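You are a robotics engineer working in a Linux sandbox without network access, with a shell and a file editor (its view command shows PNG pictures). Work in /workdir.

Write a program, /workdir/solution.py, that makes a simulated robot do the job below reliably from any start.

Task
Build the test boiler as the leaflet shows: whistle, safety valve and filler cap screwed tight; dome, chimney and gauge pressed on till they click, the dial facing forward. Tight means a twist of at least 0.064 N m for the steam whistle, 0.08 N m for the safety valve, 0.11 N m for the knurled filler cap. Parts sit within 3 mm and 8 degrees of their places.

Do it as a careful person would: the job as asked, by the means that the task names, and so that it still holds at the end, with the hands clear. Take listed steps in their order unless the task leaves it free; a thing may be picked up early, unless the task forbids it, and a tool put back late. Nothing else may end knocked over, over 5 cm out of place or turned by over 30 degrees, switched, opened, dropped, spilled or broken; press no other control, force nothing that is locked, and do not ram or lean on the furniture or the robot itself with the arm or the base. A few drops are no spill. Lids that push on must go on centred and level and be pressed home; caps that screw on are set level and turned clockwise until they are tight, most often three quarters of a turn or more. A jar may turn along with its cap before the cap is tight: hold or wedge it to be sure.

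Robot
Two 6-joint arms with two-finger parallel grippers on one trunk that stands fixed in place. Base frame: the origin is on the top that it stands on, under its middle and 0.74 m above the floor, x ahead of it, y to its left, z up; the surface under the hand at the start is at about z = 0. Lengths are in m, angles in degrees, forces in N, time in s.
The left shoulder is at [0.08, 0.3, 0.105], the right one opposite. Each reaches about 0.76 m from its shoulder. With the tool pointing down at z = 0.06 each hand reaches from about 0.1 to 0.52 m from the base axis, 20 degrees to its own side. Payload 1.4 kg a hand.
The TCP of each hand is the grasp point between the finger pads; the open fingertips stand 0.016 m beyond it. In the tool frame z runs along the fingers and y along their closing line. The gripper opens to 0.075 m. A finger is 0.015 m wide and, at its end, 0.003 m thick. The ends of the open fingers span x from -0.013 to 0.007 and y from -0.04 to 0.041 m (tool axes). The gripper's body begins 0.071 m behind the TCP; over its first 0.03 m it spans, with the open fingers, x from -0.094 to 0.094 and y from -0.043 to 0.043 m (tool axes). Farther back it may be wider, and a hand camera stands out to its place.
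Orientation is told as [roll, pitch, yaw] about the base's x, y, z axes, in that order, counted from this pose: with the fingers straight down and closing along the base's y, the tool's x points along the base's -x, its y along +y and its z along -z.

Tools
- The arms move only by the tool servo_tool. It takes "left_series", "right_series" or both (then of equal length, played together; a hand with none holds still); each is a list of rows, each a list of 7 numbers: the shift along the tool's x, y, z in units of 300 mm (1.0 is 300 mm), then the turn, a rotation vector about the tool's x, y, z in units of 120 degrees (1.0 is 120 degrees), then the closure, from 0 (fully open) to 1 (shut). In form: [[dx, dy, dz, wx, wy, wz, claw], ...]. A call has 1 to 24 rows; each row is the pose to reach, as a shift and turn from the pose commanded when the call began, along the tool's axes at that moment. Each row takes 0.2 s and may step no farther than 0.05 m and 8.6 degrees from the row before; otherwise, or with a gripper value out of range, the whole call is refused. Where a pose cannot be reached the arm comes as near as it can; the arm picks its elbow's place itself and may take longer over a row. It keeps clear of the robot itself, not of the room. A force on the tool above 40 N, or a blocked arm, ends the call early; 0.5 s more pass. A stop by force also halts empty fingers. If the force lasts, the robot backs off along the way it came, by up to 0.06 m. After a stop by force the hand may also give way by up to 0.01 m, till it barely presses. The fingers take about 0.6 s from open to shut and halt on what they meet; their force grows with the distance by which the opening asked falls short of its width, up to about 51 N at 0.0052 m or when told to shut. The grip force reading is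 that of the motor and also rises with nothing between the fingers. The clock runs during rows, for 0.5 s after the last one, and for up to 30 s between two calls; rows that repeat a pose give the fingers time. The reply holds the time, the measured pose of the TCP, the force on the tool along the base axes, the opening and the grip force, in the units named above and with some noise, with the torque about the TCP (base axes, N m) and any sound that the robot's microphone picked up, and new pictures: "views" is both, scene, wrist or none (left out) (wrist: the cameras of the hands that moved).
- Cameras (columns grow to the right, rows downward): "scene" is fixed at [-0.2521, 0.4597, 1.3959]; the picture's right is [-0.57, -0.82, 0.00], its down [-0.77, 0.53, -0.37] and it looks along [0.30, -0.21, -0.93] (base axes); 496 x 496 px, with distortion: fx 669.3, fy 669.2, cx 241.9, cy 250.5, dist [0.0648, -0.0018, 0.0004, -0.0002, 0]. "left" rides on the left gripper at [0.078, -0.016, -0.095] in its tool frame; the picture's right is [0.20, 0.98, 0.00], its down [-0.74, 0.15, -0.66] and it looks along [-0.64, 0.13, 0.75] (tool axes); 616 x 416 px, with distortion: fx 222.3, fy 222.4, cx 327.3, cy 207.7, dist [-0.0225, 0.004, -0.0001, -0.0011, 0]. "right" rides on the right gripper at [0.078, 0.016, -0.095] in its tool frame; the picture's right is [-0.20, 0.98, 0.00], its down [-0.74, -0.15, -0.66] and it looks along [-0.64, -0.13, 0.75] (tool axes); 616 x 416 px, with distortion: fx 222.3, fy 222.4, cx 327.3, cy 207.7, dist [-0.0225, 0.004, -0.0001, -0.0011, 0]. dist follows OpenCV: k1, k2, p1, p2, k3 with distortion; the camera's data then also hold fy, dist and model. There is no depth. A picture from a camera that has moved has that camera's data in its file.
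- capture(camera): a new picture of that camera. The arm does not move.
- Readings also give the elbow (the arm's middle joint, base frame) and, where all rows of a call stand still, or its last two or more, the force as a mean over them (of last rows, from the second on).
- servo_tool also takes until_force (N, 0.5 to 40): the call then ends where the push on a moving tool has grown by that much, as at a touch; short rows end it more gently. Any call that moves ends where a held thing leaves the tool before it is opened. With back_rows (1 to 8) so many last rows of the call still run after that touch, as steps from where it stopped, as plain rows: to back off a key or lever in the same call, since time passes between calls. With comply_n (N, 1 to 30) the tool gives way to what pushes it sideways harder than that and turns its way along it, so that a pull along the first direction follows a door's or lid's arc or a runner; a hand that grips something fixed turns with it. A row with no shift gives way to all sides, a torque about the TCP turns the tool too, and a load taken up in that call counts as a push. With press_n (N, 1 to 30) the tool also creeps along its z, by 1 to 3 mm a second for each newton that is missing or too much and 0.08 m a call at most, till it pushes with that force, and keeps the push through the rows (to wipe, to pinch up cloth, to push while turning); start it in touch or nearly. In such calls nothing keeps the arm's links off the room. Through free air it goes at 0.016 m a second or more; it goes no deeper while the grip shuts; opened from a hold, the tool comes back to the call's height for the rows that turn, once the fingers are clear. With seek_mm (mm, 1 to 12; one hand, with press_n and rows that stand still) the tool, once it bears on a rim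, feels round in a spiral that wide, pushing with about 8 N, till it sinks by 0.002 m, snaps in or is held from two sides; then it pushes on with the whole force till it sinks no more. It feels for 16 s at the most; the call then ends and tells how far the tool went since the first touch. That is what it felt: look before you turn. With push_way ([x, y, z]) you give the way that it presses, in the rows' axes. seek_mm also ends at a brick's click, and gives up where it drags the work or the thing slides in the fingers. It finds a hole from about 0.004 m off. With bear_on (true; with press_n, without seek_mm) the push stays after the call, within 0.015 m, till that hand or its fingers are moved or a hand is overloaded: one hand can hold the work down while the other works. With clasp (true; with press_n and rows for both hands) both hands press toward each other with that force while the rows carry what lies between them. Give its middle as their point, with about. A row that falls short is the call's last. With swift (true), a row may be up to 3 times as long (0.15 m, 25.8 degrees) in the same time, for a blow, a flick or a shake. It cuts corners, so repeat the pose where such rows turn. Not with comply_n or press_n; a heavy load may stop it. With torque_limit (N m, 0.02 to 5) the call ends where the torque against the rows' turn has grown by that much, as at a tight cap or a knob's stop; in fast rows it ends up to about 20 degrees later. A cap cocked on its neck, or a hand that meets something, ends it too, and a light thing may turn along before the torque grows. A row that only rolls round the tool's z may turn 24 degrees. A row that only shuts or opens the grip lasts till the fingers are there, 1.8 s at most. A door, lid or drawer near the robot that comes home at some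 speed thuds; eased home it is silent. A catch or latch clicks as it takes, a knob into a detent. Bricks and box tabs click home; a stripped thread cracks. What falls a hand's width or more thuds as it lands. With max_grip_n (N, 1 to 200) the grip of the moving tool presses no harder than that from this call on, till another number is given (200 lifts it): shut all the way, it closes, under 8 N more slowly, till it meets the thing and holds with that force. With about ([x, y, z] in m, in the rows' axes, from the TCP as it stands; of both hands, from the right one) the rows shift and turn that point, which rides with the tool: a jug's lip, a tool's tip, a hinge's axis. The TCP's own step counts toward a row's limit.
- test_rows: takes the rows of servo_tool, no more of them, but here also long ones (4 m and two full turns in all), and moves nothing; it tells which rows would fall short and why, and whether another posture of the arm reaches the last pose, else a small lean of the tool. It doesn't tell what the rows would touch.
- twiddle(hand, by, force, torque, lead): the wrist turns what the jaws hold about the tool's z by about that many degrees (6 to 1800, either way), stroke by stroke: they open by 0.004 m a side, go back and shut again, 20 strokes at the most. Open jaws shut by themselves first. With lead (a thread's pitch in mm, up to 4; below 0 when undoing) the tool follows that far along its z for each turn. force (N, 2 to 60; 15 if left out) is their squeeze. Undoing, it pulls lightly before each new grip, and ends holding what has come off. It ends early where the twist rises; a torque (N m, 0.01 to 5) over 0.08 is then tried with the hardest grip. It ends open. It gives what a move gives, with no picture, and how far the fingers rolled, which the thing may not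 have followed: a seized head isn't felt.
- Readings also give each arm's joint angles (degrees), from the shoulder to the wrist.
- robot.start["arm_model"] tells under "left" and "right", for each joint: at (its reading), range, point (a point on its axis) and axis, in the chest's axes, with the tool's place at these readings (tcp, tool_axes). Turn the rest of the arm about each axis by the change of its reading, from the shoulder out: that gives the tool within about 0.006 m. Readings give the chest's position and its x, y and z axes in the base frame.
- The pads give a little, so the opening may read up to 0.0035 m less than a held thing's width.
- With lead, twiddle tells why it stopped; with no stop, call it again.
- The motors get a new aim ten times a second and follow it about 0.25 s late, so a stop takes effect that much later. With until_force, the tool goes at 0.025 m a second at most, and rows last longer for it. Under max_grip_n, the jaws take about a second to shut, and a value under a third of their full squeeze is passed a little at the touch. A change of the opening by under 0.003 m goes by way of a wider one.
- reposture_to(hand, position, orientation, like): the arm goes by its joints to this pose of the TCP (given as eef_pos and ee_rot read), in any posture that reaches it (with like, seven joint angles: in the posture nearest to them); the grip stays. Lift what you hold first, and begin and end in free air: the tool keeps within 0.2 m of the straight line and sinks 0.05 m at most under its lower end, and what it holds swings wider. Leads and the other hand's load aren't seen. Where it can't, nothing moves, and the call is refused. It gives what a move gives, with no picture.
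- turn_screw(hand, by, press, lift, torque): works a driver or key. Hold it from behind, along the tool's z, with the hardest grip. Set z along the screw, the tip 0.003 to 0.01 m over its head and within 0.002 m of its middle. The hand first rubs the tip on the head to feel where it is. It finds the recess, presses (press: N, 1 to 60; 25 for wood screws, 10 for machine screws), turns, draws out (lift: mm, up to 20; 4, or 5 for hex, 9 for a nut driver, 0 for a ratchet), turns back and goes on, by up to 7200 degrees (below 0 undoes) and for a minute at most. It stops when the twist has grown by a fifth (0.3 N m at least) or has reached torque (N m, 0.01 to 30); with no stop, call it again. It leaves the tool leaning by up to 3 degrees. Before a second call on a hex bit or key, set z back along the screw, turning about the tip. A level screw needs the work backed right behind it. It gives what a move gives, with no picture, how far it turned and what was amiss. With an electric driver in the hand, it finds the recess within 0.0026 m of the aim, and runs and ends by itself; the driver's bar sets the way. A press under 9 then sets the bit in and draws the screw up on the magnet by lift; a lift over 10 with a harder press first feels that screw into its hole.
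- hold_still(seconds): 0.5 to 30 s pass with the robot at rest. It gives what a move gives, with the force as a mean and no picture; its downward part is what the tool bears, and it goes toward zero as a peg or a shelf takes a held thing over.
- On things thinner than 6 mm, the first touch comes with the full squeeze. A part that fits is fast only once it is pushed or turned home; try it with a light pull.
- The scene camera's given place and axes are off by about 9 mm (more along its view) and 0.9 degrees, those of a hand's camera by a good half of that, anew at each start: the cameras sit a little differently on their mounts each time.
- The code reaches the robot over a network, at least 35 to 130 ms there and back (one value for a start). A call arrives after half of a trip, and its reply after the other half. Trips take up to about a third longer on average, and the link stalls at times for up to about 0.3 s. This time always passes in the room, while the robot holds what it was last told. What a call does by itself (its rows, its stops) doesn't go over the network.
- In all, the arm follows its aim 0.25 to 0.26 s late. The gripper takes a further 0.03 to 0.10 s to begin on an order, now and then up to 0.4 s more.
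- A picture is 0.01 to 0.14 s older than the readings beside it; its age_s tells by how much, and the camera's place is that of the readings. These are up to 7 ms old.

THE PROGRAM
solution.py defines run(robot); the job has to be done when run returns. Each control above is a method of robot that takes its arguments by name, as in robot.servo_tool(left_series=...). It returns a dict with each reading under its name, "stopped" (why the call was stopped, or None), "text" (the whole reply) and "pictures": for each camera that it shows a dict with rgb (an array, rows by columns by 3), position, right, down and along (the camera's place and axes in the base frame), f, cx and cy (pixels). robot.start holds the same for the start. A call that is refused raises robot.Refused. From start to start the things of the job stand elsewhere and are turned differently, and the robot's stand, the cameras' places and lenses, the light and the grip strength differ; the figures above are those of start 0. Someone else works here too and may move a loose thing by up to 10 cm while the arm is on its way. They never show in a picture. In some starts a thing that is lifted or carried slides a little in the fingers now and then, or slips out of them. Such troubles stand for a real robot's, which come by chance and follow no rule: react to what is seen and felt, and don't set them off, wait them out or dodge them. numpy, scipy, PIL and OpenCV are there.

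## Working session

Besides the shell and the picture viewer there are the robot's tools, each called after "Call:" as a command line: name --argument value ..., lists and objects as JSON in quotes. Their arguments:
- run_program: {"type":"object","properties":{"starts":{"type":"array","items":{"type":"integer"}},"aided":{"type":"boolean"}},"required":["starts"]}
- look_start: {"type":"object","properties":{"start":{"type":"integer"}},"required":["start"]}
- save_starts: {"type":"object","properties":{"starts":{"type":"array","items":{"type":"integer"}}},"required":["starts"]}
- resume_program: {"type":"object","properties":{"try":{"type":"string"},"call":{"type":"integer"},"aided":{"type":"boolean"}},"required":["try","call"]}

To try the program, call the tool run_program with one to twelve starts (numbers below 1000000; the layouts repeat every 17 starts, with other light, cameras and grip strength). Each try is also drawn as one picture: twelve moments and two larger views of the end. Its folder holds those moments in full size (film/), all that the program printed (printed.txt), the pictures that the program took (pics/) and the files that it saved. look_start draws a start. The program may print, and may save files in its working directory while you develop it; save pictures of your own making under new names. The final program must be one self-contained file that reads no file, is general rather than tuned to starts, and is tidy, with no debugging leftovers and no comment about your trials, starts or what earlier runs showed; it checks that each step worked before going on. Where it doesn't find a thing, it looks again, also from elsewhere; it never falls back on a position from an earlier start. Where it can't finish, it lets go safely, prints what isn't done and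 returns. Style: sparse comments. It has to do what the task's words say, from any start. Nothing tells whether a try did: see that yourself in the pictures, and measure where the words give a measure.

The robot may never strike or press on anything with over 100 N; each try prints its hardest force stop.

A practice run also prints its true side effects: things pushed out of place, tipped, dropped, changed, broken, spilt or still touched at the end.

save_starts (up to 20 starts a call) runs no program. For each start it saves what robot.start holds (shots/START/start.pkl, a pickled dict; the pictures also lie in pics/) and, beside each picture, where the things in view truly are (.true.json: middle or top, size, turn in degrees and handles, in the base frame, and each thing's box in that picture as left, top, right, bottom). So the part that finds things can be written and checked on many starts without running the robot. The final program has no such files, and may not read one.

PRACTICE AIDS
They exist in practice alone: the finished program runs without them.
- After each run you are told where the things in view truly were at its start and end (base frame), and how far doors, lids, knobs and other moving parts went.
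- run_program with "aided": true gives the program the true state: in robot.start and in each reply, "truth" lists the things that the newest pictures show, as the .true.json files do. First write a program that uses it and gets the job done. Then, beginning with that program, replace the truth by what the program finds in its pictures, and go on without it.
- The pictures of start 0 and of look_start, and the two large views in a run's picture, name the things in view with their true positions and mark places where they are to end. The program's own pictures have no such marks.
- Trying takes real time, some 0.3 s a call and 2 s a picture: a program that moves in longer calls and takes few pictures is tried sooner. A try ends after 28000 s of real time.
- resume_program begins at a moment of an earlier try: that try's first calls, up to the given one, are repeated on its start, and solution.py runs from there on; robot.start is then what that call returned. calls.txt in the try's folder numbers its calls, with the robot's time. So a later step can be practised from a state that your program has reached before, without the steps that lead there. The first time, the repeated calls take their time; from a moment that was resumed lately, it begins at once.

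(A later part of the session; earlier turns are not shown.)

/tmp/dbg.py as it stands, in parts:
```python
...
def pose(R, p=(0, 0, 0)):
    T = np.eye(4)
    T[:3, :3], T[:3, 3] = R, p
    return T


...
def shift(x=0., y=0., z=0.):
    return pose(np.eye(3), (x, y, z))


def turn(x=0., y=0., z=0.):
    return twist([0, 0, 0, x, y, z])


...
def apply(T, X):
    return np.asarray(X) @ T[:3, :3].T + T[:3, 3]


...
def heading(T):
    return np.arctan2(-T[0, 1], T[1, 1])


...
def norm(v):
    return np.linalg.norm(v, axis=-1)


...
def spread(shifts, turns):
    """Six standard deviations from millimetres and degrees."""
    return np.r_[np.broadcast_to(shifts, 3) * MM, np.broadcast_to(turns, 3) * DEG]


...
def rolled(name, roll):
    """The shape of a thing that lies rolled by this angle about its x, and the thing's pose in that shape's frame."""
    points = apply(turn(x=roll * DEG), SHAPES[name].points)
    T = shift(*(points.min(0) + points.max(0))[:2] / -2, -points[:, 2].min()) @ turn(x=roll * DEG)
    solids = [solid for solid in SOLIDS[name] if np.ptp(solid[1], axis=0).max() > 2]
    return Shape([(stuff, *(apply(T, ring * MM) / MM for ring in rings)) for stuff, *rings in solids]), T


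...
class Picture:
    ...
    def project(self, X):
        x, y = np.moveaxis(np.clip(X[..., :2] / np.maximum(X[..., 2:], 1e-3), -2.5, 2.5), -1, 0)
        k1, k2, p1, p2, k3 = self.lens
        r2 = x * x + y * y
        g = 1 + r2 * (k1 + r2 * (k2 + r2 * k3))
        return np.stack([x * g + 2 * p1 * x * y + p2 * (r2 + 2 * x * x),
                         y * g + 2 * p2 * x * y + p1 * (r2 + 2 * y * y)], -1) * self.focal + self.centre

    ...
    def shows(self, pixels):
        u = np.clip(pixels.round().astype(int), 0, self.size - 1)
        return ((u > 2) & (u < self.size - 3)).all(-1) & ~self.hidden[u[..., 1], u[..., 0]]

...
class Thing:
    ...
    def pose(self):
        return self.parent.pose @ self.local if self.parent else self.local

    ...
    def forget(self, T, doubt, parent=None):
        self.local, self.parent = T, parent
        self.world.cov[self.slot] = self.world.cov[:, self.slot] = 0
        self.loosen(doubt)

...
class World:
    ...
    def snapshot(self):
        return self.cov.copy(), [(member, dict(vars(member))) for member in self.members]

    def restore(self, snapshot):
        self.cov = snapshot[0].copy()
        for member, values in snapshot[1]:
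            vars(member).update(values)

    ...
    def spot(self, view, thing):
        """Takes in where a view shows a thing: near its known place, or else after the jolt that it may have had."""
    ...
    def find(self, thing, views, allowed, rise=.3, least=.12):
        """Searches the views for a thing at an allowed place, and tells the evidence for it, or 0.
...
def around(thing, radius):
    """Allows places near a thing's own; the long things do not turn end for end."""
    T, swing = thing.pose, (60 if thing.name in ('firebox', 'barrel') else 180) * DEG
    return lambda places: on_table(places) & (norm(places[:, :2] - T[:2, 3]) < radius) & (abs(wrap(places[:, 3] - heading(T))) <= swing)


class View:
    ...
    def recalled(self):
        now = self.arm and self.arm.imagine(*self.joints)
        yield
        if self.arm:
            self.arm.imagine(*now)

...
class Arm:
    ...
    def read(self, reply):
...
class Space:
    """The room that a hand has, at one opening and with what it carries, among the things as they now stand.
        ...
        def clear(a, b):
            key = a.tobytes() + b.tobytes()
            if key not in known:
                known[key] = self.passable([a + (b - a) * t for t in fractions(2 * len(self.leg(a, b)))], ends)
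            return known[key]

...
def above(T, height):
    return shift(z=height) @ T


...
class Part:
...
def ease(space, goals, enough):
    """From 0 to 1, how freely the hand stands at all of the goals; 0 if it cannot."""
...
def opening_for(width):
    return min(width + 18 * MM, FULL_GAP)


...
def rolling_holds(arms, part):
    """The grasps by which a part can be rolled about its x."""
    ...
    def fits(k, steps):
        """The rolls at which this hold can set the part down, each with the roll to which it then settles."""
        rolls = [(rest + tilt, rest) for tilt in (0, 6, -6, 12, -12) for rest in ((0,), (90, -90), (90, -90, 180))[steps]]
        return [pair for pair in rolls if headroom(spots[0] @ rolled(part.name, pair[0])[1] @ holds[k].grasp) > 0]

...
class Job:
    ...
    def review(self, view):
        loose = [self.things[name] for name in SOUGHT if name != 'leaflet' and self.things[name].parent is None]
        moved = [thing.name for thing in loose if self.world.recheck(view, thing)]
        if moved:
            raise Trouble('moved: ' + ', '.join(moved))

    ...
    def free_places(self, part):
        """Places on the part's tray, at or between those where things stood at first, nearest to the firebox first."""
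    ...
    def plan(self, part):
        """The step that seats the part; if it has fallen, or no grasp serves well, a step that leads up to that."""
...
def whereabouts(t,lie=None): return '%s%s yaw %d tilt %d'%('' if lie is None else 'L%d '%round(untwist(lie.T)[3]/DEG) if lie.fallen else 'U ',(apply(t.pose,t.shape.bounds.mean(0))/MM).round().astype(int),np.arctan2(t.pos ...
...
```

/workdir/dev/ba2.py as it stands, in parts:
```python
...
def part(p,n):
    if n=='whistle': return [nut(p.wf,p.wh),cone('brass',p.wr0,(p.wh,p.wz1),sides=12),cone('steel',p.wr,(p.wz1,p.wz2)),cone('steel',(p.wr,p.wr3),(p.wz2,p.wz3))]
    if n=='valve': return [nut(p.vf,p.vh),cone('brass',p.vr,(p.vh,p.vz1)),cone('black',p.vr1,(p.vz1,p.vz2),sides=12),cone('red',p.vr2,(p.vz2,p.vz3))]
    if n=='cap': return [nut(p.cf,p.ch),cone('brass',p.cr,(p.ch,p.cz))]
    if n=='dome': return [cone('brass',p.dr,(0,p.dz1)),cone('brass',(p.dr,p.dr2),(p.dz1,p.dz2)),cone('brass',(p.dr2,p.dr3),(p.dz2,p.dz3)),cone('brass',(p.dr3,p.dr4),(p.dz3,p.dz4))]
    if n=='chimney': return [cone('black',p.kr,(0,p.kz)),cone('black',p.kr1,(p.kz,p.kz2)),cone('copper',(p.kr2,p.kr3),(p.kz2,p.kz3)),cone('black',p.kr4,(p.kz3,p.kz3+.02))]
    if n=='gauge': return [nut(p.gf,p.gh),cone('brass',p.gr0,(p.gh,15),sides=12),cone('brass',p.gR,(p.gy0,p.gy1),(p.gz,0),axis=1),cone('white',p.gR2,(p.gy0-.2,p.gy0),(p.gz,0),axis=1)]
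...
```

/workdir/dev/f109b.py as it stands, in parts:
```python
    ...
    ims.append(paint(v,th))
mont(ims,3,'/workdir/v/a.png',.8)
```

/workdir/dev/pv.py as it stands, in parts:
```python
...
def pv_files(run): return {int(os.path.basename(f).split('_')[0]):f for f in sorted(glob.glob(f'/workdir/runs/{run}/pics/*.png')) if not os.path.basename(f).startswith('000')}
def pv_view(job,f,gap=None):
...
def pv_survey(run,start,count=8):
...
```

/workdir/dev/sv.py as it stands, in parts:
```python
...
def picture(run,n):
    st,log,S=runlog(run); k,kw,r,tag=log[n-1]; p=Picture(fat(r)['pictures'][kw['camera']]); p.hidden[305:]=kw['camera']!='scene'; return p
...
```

```bash
cd /workdir; export OMP_NUM_THREADS=1; cat > /tmp/p195.py <<'EOF'
exec(open('/workdir/dev/pv.py').read())
run='040_start195'; job=pv_survey(run,195); w=job.world; F=pv_files(run); th=job.things['burner']
for n in (45,48,50):
    v=pv_view(job,F[n]); print(n,v.arm.gap,fs([w.spot(v,t) for t in (job.things['barrel'],th)]))
th.lost=True; th.forget(shift(*th.pose[:2,3])@turn(z=heading(th.pose)),ASTRAY); place=th.pose
V=[pv_view(job,F[n]) for n in (62,65,69)]
LINES.clear(); print(w.find(th,V,around(th,.195),4,0.),whereabouts(th)); print('\n'.join(sorted(LINES,key=lambda l:-float(l.split('ev ')[1].split()[0]))[:8]))
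C=[pv_view(job,F[n]) for n in (73,76)]; th.lost=True
LINES.clear(); print(w.find(th,V+C,around(th,.04),4,.15),whereabouts(th)); print('\n'.join(sorted(LINES,key=lambda l:-float(l.split('ev ')[1].split()[0]))[:10]))
cv2.imwrite('/workdir/v/a.png',np.hstack([cv2.imread(F[n])[:310] for n in (53,55)]))
EOF
(time python3 /tmp/p195.py) > /tmp/o195.txt 2>&1 &
cat > /tmp/p199.py <<'EOF'
exec(open('/workdir/dev/pv.py').read())
run='040_start199'; job=pv_survey(run,199); w=job.world; F=pv_files(run); th=job.things['burner']
v=pv_view(job,F[42])
try: job.review(v)
except Trouble as e: print(e,whereabouts(th))
for n in (50,53,55,59,62):
    v=pv_view(job,F[n]); fits=[w.spot(v,t) for t in (job.things['barrel'],th)]; print(n,v.arm.gap,fs(fits),'shown %.2f'%fits[1].shown,whereabouts(th))
EOF
(time python3 /tmp/p199.py) > /tmp/o199.txt 2>&1; wait; cat /tmp/o195.txt /tmp/o199.txt
```

```text
firebox 1.69 [188 195  31] yaw -90 tilt 0
barrel 1.17 [211 496  43] yaw -90 tilt 0
leaflet 1.15 [453 180 133] yaw -105 tilt 0
burner 0.72 [138 447  13] yaw 89 tilt 0
chimney 2.08 [ 215 -114   41] yaw 68 tilt 0
dome 1.41 [216 -47  19] yaw -27 tilt 0
valve 0.73 [ 137 -112   21] yaw -57 tilt 0
whistle 0.60 [138 -46  24] yaw -49 tilt 0
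cap 0.77 [ 136 -179   14] yaw -76 tilt 0
gauge 1.35 [ 212 -180   27] yaw -91 tilt 0
45 0.048 [0.49 n1159 s1.9] [0.51 n661 s0.9]
48 0.048 [0.43 n1012 s2.0] [0.52 n707 s1.1]
50 0.048 [0.38 n846 s1.0] [0.53 n738 s1.3]
0.24224208871770853 [112 391  15] yaw -90 tilt 0
 lead burner 0.24 U [112 391  15] yaw -90 tilt 0 ev 0.24 21/542 c81 17/611 c77 10/657 c78 old7
 lead burner 0.51 L180 [ 97 454  13] yaw 88 tilt 157 ev 0.06 57/396 c51 46/320 c37 58/360 c40 old13
 lead burner 0.56 L90 [ 98 450  24] yaw 87 tilt 83 ev 0.04 30/373 c34 33/355 c31 42/355 c45 old2
 lead burner 0.50 L150 [119 451  13] yaw -93 tilt 157 ev 0.00 54/399 c51 44/321 c38 57/358 c40 old13
 lead burner 0.24 L150 [241 303  31] yaw 87 tilt 143 ev -0.04 37/437 c26 - 21/247 c33 old1
 lead burner 0.29 L60 [232 314  32] yaw 97 tilt 53 ev -0.06 45/360 c18 0/18 19/525 c22
 lead burner 0.28 L150 [241 282  31] yaw 84 tilt 143 ev -0.06 34/433 c26 - 9/173 c34
 lead burner 0.38 L30 [160 623  13] yaw 171 tilt 35 ev -0.07 31/337 c17 29/238 c14 -
0.32648923099854327 [ 83 395  11] yaw -90 tilt 0
 lead burner 0.19 U [ 83 395  11] yaw -90 tilt 0 ev 0.33 18/624 c69 21/448 c63 19/554 c68 12/344 c68 16/477 c59 old4
 lead burner 0.43 L90 [120 437  33] yaw 86 tilt 71 ev -0.02 29/411 c35 21/521 c26 28/439 c30 35/417 c36 5/521 c24
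 lead burner 0.25 L180 [ 78 398   9] yaw -90 tilt 175 ev -0.07 49/334 c18 45/282 c13 29/166 c36 46/359 c19 34/298 c10
 lead burner 0.31 L0 [112 388  17] yaw -90 tilt 6 ev -0.13 18/585 c63 16/610 c73 17/643 c76 10/555 c80 18/685 c78 old11
 lead burner 0.27 U [125 380  13] yaw 179 tilt 0 ev -0.22 19/577 c78 20/595 c81 12/590 c79 16/542 c79 19/630 c73 old21
 lead burner 0.32 L30 [117 375  16] yaw -179 tilt 3 ev -0.26 13/673 c76 17/593 c76 16/610 c77 12/594 c78 19/642 c77 old17
 lead burner 0.27 L0 [124 379  12] yaw 179 tilt 4 ev -0.32 21/580 c76 19/593 c77 15/587 c80 21/635 c77 19/622 c70 old21
 lead burner 0.46 L90 [130 360  20] yaw 179 tilt 85 ev -0.35 36/401 c26 41/249 c13 22/452 c21 23/430 c31 7/349 c9
 lead burner 0.28 L0 [128 377  15] yaw -179 tilt 6 ev -0.44 15/611 c77 17/593 c75 13/605 c80 9/596 c76 14/649 c79 old17
 lead burner 0.35 L60 [116 434  24] yaw -90 tilt 55 ev -0.45 27/330 c26 24/351 c27 13/569 c32 2/682 c23 15/581 c33

real	2m45.985s
user	2m41.700s
sys	0m2.184s
firebox 1.37 [ 189 -205   31] yaw -90 tilt 0
barrel 1.07 [203  96  43] yaw -89 tilt 0
leaflet 1.01 [ 432 -238  133] yaw -89 tilt 0
burner 0.68 [129  47  13] yaw 90 tilt 0
chimney 1.31 [ 215 -527   41] yaw -72 tilt 0
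dome 1.51 [ 228 -461   19] yaw -64 tilt 0
valve 0.91 [ 141 -510   21] yaw -90 tilt 0
whistle 1.56 [ 155 -445   24] yaw -86 tilt 0
cap 1.04 [ 130 -575   14] yaw -92 tilt 0
gauge 0.56 [ 204 -591   27] yaw -101 tilt 0
moved: burner [154 115  12] yaw 96 tilt 0
50 0.07200000000000001 [0.33 n1962 s0.9] [0.44 n314 s0.9] shown 1.00 [152 116  13] yaw 96 tilt 0
53 0.07200000000000001 [0.28 n1670 s1.1] [0.32 n246 s0.8] shown 1.00 [154 116  13] yaw 96 tilt 0
55 0.07200000000000001 [0.26 n1508 s0.9] [0.19 n142 s0.3] shown 1.00 [153 116  13] yaw 96 tilt 0
59 0.07200000000000001 [0.26 n1521 s1.5] [0.17 n139 s0.3 BAD] shown 1.00 [153 117  13] yaw 96 tilt 0
62 0.07200000000000001 [0.33 n1993 s2.1] [0.45 n335 s0.4] shown 1.00 [154 116  13] yaw 96 tilt 0

real	1m13.739s
user	1m7.090s
sys	0m4.812s
```

```bash
cd /workdir; export OMP_NUM_THREADS=1; cat dev/lost_build.py dev/lost_eval.py | cut -c1-240; ls /tmp/*.pkl /tmp/l7.py 2>/dev/null | head -30; grep -h FOUND runs/03[45]*/dbg.txt | cut -c1-170 | sed 's/ t[0-9]* . g[0-9.]* F\[[^]]*\]//'
```

```text
exec(open('/workdir/dev/lost.py').read())
C=cases()+[('033_start109','burner',47,66,None,0,117)]
def olds(run):
    st,log,S=runlog(run); rb=Spy(Fake(st)); out=[]
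    n1=int(re.search(r'n(\d+) \S+ \S+ \S+ F\[.*?\] (DROPTEST|PLAN)',open(f'/workdir/runs/{run}/dbg.txt').read())[1])
    return n1
def build(c):
    run,name,n0,n1=c[:4]; st,log,S=runlog(run); spy=Spy(Fake(st))
    job,_=load(spy,f'/workdir/runs/{run}/'+('surveyed' if run[:3]=='033' else name+'_dropped')+'.ck'); w=job.world; new,old=[],[]; ns=olds(run)
    for t in w.things.values(): t.shape=SHAPES[t.name]
    for n,(k,kw,r,tag) in enumerate(log,1):
        if k=='servo_tool': r0=r
        if k=='capture' and (n0<n<=n1 or n<ns):
            arm=job.arms[kw['camera']=='right']; arm.read(r0); pic=picture(run,n)
            shoulder, elbow, _ = arm.chain.rods(arm.q)[1]
            pic.hide_grey(UPPER_ARM, inv(arm.camera.pose) @ pose(Rotation.align_vectors([elbow - shoulder], [(0, 0, 1)])[0].as_matrix(), shoulder))
            v=arm.view=View(arm.camera,pic,[(arm.fingers(),inv(arm.camera.local))]); v.n=n
            if n<ns: v.picture=pic.without([(SHAPES[k],inv(arm.camera.pose)@T) for k,T in job.homes.items()]+v.extras); old.append(v)
            else:
                new.append(v)
                if len(new)>1: w.spot(v,job.works[0])
    return job,new,old
def measure(w,view,th):
    fit=w.match(view,th); return fit,(fit.merit,fit.shown,tint(view.picture,th.shape,fit.T,view.scenery(th)) if fit.count else 0,fit.count)
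def candidates(c,m):
    job,new,old=build(c); w=job.world; th=job.things[c[1]]; th.jolt=None; th.ground='tray'; th.lost=True; views=new[:m]; place=th.pose[:3,3]
    allowed=around(th,.3); before=w.snapshot(); th.forget(shift(9),np.zeros(6))
    lies=[Lie(th)]+[Lie(th,r) for r in ROLLS[th.name]]; leads=w.leads(th,lies,views,allowed); tried=[]; out=[]
    for rate,lie,lead,seen,T in leads:
        if sum(l is lie for l,_ in tried)>=4 or any(l is lie and alike(lie,T,o) for l,o in tried): continue
        tried.append((lie,T))
        for yaw in (0,np.pi) if lie.period>np.pi else (0,):
            w.restore(before); S=seen@turn(z=yaw)@lie.T; rec=[]; tilt=10 if lie.fallen else .1
            for view in [lead]+[v for v in views if v is not lead]:
                with view.recalled():
                    if view is lead:
                        th.forget(view.camera.pose@S,np.zeros(6)); th.loosen(spread((200,200,4),(tilt,tilt,90 if lie.period else 3)),lie.pivot)
                        w.assume(view.camera,th,S@lie.pivot,spread((4,4,ANY),(ANY,ANY,6)),lie.pivot)
                    fit,x=measure(w,view,th); rec.append((views.index(view),)+x)
                    if fit.good and fit.merit>.2: w.accept(view.camera,th,fit)
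                    elif view is lead: break
            else:
                o=[]
                for view in old:
                    with view.recalled(): o.append(measure(w,view,th)[1])
                out.append(dict(rate=rate,rank=sum(l is lie for l,_ in tried),lie=round(untwist(lie.T)[3]/DEG) if lie.fallen else None,T=th.pose,mid=th.middle,new=rec,old=o,overlap=w.overlap(th),d=norm((th.middle-place)[:2])))
    return out
if __name__=='__main__':
  k=int(sys.argv[1])
  for i,c in enumerate(C):
    if i%2==k:
        t=time.time(); pickle.dump((c,candidates(c,4)),open(f'/tmp/cand_{i}.pkl','wb')); print(i,c[:2],round(time.time()-t),flush=True)
__name__='x'; exec(open('/tmp/l4.py').read())
for i in map(int,sys.argv[1:]):
    c=C[i]; job,new,old=build(c); w=job.world; th=job.things[c[1]]; th.jolt=None; th.ground='tray'; th.lost=True; w.backdrops=old
    true=c[4] if c[4] is not None else np.array([.154,.027,.02]); t=time.time(); LINES.clear(); m=min(len(new),4)
    ok=w.find(th,new[:m],around(th,.12+.025*max(m,3)),4,0.); ev=lambda l:float(l.split('ev ')[1].split()[0]); ls=sorted(LINES,key=ev)[::-1]
    far=[l for l in ls if norm(np.array(re.search(r'\[(.*?)\]',l)[1].split(),float)*MM-true)>.03]
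    print(i,c[0][-3:],c[1],'n%d'%m,ok and 'off %.0f tilt %.0f'%(norm((th.middle-true)[:2])/MM,np.arccos(th.pose[2,2])/DEG),'true tilt',c[6],'ev',ls and ev(ls[0]),'far',far and ev(far[0]),'%.0fs'%(time.time()-t),flush=True)
/tmp/D.pkl
/tmp/T109.pkl
/tmp/V.pkl
/tmp/cand_0.pkl
/tmp/cand_1.pkl
/tmp/cand_10.pkl
/tmp/cand_11.pkl
/tmp/cand_12.pkl
/tmp/cand_13.pkl
/tmp/cand_14.pkl
/tmp/cand_15.pkl
/tmp/cand_16.pkl
/tmp/cand_17.pkl
/tmp/cand_18.pkl
/tmp/cand_19.pkl
/tmp/cand_2.pkl
/tmp/cand_20.pkl
/tmp/cand_21.pkl
/tmp/cand_22.pkl
/tmp/cand_23.pkl
/tmp/cand_24.pkl
/tmp/cand_3.pkl
/tmp/cand_4.pkl
/tmp/cand_5.pkl
/tmp/cand_6.pkl
/tmp/cand_7.pkl
/tmp/cand_8.pkl
/tmp/cand_9.pkl
/tmp/fitA.pkl
/tmp/fitA0.pkl
n54 FOUND burner [474 481  18] yaw 15 tilt 99 TRUE [117 464  12] yaw -98.0 tilt 180 z [0.004, 0.02]
n114 FOUND valve [111 -71  11] yaw 171 tilt 90 TRUE [113 -74  12] yaw 81.0 tilt 92 z [0.003, 0.02]
n175 FOUND cap [ 131 -151   14] yaw -10 tilt 0 TRUE [ 132 -151   14] yaw -95.0 tilt 0 z [0.004, 0.023]
n243 FOUND gauge lost TRUE [231 -64  13] yaw -79.0 tilt 92 z [0.0, 0.025]
n54 FOUND burner [148 441  11] yaw 88 tilt 0 TRUE [132 444  12] yaw -90.0 tilt 0 z [0.004, 0.02]
n79 FOUND cap [ 118 -163   16] yaw 18 tilt 177 TRUE [ 119 -159   14] yaw 20.0 tilt 180 z [0.004, 0.023]
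n154 FOUND valve [128 -63  13] yaw 178 tilt 92 TRUE [126 -64  12] yaw 90.0 tilt 92 z [0.003, 0.02]
n215 FOUND dome [216 -37  20] yaw 43 tilt 0 TRUE [214 -36  18] yaw -90.0 tilt 0 z [0.004, 0.032]
n77 FOUND cap [ 143 -161   14] yaw 37 tilt 0 TRUE [ 138 -161   14] yaw -83.0 tilt 0 z [0.004, 0.023]
n97 FOUND valve [143 -97  17] yaw 62 tilt 15 TRUE [ 137 -104   20] yaw -91.0 tilt 0 z [0.004, 0.036]
n156 FOUND burner [474 451  21] yaw -49 tilt 147 TRUE [114 551  12] yaw 78.0 tilt 0 z [0.004, 0.02]
n213 FOUND dome [239 -91  19] yaw -34 tilt 89 TRUE [238 -91  19] yaw -32.0 tilt 93 z [-0.002, 0.04]
n49 FOUND dome [ 232 -469   18] yaw -106 tilt 0 TRUE [ 224 -472   18] yaw -96.0 tilt 0 z [0.004, 0.032]
n82 FOUND cap [ 146 -590   13] yaw -78 tilt 0 TRUE [ 138 -593   14] yaw -95.0 tilt 0 z [0.004, 0.023]
n104 FOUND valve [ 197 -481   18] yaw -73 tilt 0 TRUE [ 191 -484   20] yaw -78.0 tilt 0 z [0.004, 0.036]
n134 FOUND gauge [ 218 -599   25] yaw -94 tilt 0 TRUE [ 207 -602   27] yaw -96.0 tilt 0 z [0.004, 0.049]
n50 FOUND burner [127  53  13] yaw 90 tilt 0 TRUE [134  49  12] yaw -90.0 tilt 0 z [0.004, 0.02]
n74 FOUND gauge [ 206 -590   25] yaw -101 tilt 0 TRUE [ 201 -595   27] yaw -102.0 tilt 0 z [0.004, 0.049]
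n98 FOUND whistle [ 196 -433   12] yaw -16 tilt 91 TRUE [ 190 -440   11] yaw -15.0 tilt 92 z [-0.001, 0.022]
n145 FOUND dome [ 233 -456   19] yaw 13 tilt 0 TRUE [ 227 -464   18] yaw -102.0 tilt 0 z [0.004, 0.032]
n52 FOUND chimney [ 310 -475   15] yaw 76 tilt 85 TRUE [ 316 -478   14] yaw -106.0 tilt 91 z [-0.007, 0.034]
n147 FOUND gauge lost TRUE [ 308 -520   14] yaw -13.0 tilt 73 z [-0.008, 0.036]
n201 FOUND cap [ 344 -465   13] yaw 63 tilt 96 TRUE [ 343 -468   11] yaw -124.0 tilt 85 z [-0.005, 0.026]
n290 FOUND burner [461  85  22] yaw -127 tilt 157 TRUE [18 67  8] yaw -140.0 tilt 180 z [0.0, 0.016]
n64 FOUND burner [335 444   8] yaw -160 tilt 0 TRUE [341 434   8] yaw -162.0 tilt 0 z [0.0, 0.016]
n99 FOUND valve [110 -70  12] yaw 153 tilt 90 TRUE [117 -71  12] yaw 64.0 tilt 92 z [0.003, 0.02]
n224 FOUND barrel [209 392  39] yaw 1 tilt 96 TRUE [223 387  39] yaw -179.0 tilt 95 z [0.0, 0.077]
n64 FOUND burner [159  80  13] yaw 95 tilt 0 TRUE [158  77  12] yaw -83.0 tilt 0 z [0.004, 0.02]
n96 FOUND whistle [ 251 -378    8] yaw 75 tilt 90 TRUE [ 262 -376    7] yaw -104.0 tilt 92 z [-0.005, 0.018]
n246 FOUND barrel [212  66  42] yaw -101 tilt 0 TRUE [213  75  42] yaw -100.0 tilt 0 z [0.004, 0.08]
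n64 FOUND burner [ 43 498  10] yaw -146 tilt 1 TRUE [ 35 495   8] yaw 33.0 tilt 0 z [0.0, 0.016]
n105 FOUND cap [ 186 -140   16] yaw 40 tilt 0 TRUE [ 175 -141   14] yaw -88.0 tilt 0 z [0.004, 0.023]
n139 FOUND barrel [359 380  27] yaw 81 tilt 100 TRUE [346 376  28] yaw -99.0 tilt 99 z [-0.007, 0.062]
n79 FOUND burner [110  82  12] yaw -81 tilt 178 TRUE [117  76  12] yaw -83.0 tilt 180 z [0.004, 0.02]
n116 FOUND gauge [ 219 -367    8] yaw 12 tilt 92 TRUE [ 211 -374    8] yaw 11.0 tilt 95 z [-0.003, 0.02]
n229 FOUND barrel [329 -15  29] yaw -111 tilt 81 TRUE [329 -22  28] yaw -113.0 tilt 81 z [-0.006, 0.062]
n63 FOUND burner [173 212  11] yaw 92 tilt 177 TRUE [111 331  15] yaw 59.0 tilt 90 z [0.0, 0.03]
n121 FOUND barrel [238 337  60] yaw -143 tilt 35 TRUE [272 333  61] yaw -146.0 tilt 17 z [-0.006, 0.128]
```

```bash
cd /workdir; export OMP_NUM_THREADS=1; cat > dev/rp2.py <<'EOF'
exec(open('/workdir/dev/pv.py').read())
def chain(job,part,th):
    out=[]
    try:
        for _ in range(5):
            s=job.plan(part)
            if not th.fallen: out.append('relay' if s.stopover is not None else 'ok'); break
            a=th.pose@s.grasp; g=s.stopover@s.grasp; r=np.arctan2(s.stopover[2,1],s.stopover[2,2])/DEG
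            out.append('%s w%d lean %d>%d roll %d at %s'%(s.arm.name[0],s.width/MM,np.arccos(-a[2,2])/DEG,np.arccos(-g[2,2])/DEG,round(r),(s.stopover[:2,3]/MM).round()))
            rest=int(round(r/90)*90); th.forget(s.stopover@inv(rolled(part.name,int(round(r)))[1])@rolled(part.name,rest)[1],spread(1,1))
    except (Hopeless,Trouble) as e: out.append('FAIL '+str(e)[-22:])
    return out
EOF
cat > /tmp/r1.py <<'EOF'
exec(open('/workdir/dev/rp2.py').read())
job=pv_survey('040_start195',195); w=job.world; th=job.things['burner']; part=PARTS[0]
print([ (p/MM).round() for p in job.free_places(part)])
for roll in (160,-160,180):
    b=w.snapshot(); t=time.time()
    th.forget(shift(.108,.450,.004)@turn(z=-92*DEG)@rolled('burner',roll)[1],spread(1,1))
    print(roll,whereabouts(th),chain(job,part,th),'%.0fs'%(time.time()-t),flush=True); w.restore(b)
EOF
python3 /tmp/r1.py
```

```text
[array([135., 449.,   5.]), array([136., 499.,   5.]), array([136., 549.,   5.])]
160 [108 450  16] yaw -92 tilt 160 ['FAIL e no arm can set it up'] 8s
-160 [108 450  16] yaw -92 tilt 160 ['FAIL e no arm can set it up'] 6s
180 [108 450  12] yaw -92 tilt 180 ['FAIL e no arm can set it up'] 14s
```

```bash
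cd /workdir; export OMP_NUM_THREADS=1
cat > /tmp/m1.py <<'EOF'
exec(open('/workdir/dev/rp2.py').read())
run,st=sys.argv[1],int(sys.argv[1][-3:]); job=pv_survey(run,st); w=job.world; part=PARTS[0]; th=job.things['burner']
xs,ys=np.arange(.1,.55,.003),np.arange(.75,-.75,-.003); P=np.stack(np.meshgrid(xs[::-1],ys,[0],indexing='ij'),-1)[:,:,0]
acc=np.zeros(P.shape); n=np.zeros(P.shape[:2])
for v in w.backdrops:
    with v.recalled(): X=apply(inv(v.camera.pose),P)
    u=v.picture.project(X); ok=v.picture.shows(u)&(X[...,2]>.05)&(norm(X)<.45)
    acc+=cv2.remap(v.picture.rgb,u.astype(np.float32),None,cv2.INTER_LINEAR)*ok[...,None]; n+=ok
im=cv2.resize((acc/np.maximum(n,1)[...,None]).astype(np.uint8)[...,::-1],None,fx=2.5,fy=2.5)
holds=[h for h in rolling_holds(job.arms,part) if h.side.width>.04]
sp={a:Space(a,opening_for(.054),without=[th]) for a in job.arms}
def worth(h,T):
    g=T@h.grasp; hr=(apply(g,PALM)[:,2].min()-RIMS)/.012 if g[2,2]<-.5 else 0
    return 0 if hr<=0 else min(hr,ease(sp[h.arm],[g,above(g,.015)],.006))
def hr(h,T):
    g=T@h.grasp; return g[2,2]<-.5 and apply(g,PALM)[:,2].min()>RIMS
for a,b in ((180,90),(90,0),(180,-90),(-90,0)):
    print(a,b,[(t,[(round(h.side.yaw/DEG),round(np.arccos(-(rolled('burner',a)[1]@h.grasp)[2,2])/DEG)) for h in holds if h.arm is job.arms[0] and hr(h,rolled('burner',a)[1]) and hr(h,rolled('burner',b+t)[1])]) for t in (0,6,-6,12,-12,18,-18)])
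for x in np.arange(.2,.45,.04):
  for y in np.arange(-.66,.67,.06):
    best=0
    for yaw in range(0,360,20):
        S=shift(x,y,0)@turn(z=yaw*DEG)
        for h in holds:
            if hr(h,rolled('burner',180)[1]) and hr(h,rolled('burner',108)[1]):
                v=worth(h,S@rolled('burner',180)[1])
                if v>best: best=max(best,min(v,worth(h,S@rolled('burner',108)[1])))
    if best>.003: cv2.putText(im,'%d'%(100*best),(int((.75-y)/.003*2.5)-8,int((.55-x)/.003*2.5)+4),0,.4,(0,0,255),1)
cv2.imwrite(f'/workdir/v/m{st}.png',im)
EOF
(time python3 /tmp/m1.py 040_start195) 2>&1 | tail -8 & python3 /tmp/m1.py 040_start199 >/dev/null; wait; python3 -c "
import cv2,numpy as np; cv2.imwrite('/workdir/v/m.png',np.vstack([cv2.imread('/workdir/v/m%d.png'%k) for k in (195,199)]))"
```

```text
180 90 [(0, []), (6, []), (-6, []), (12, [(90, 40), (270, 35)]), (-12, []), (18, [(90, 40), (90, 35), (90, 30), (270, 30), (270, 35)]), (-18, [])]
90 0 [(0, []), (6, []), (-6, []), (12, [(90, 40), (270, 40)]), (-12, []), (18, [(90, 40), (90, 35), (270, 30), (270, 35), (270, 40)]), (-18, [])]
180 -90 [(0, []), (6, []), (-6, []), (12, []), (-12, [(90, 35), (270, 40)]), (18, []), (-18, [(90, 30), (90, 35), (270, 40), (270, 35), (270, 30)])]
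-90 0 [(0, []), (6, []), (-6, []), (12, []), (-12, [(90, 40), (270, 40)]), (18, []), (-18, [(90, 30), (90, 35), (90, 40), (270, 40), (270, 35)])]

real	2m30.920s
user	2m28.674s
sys	0m0.240s
```

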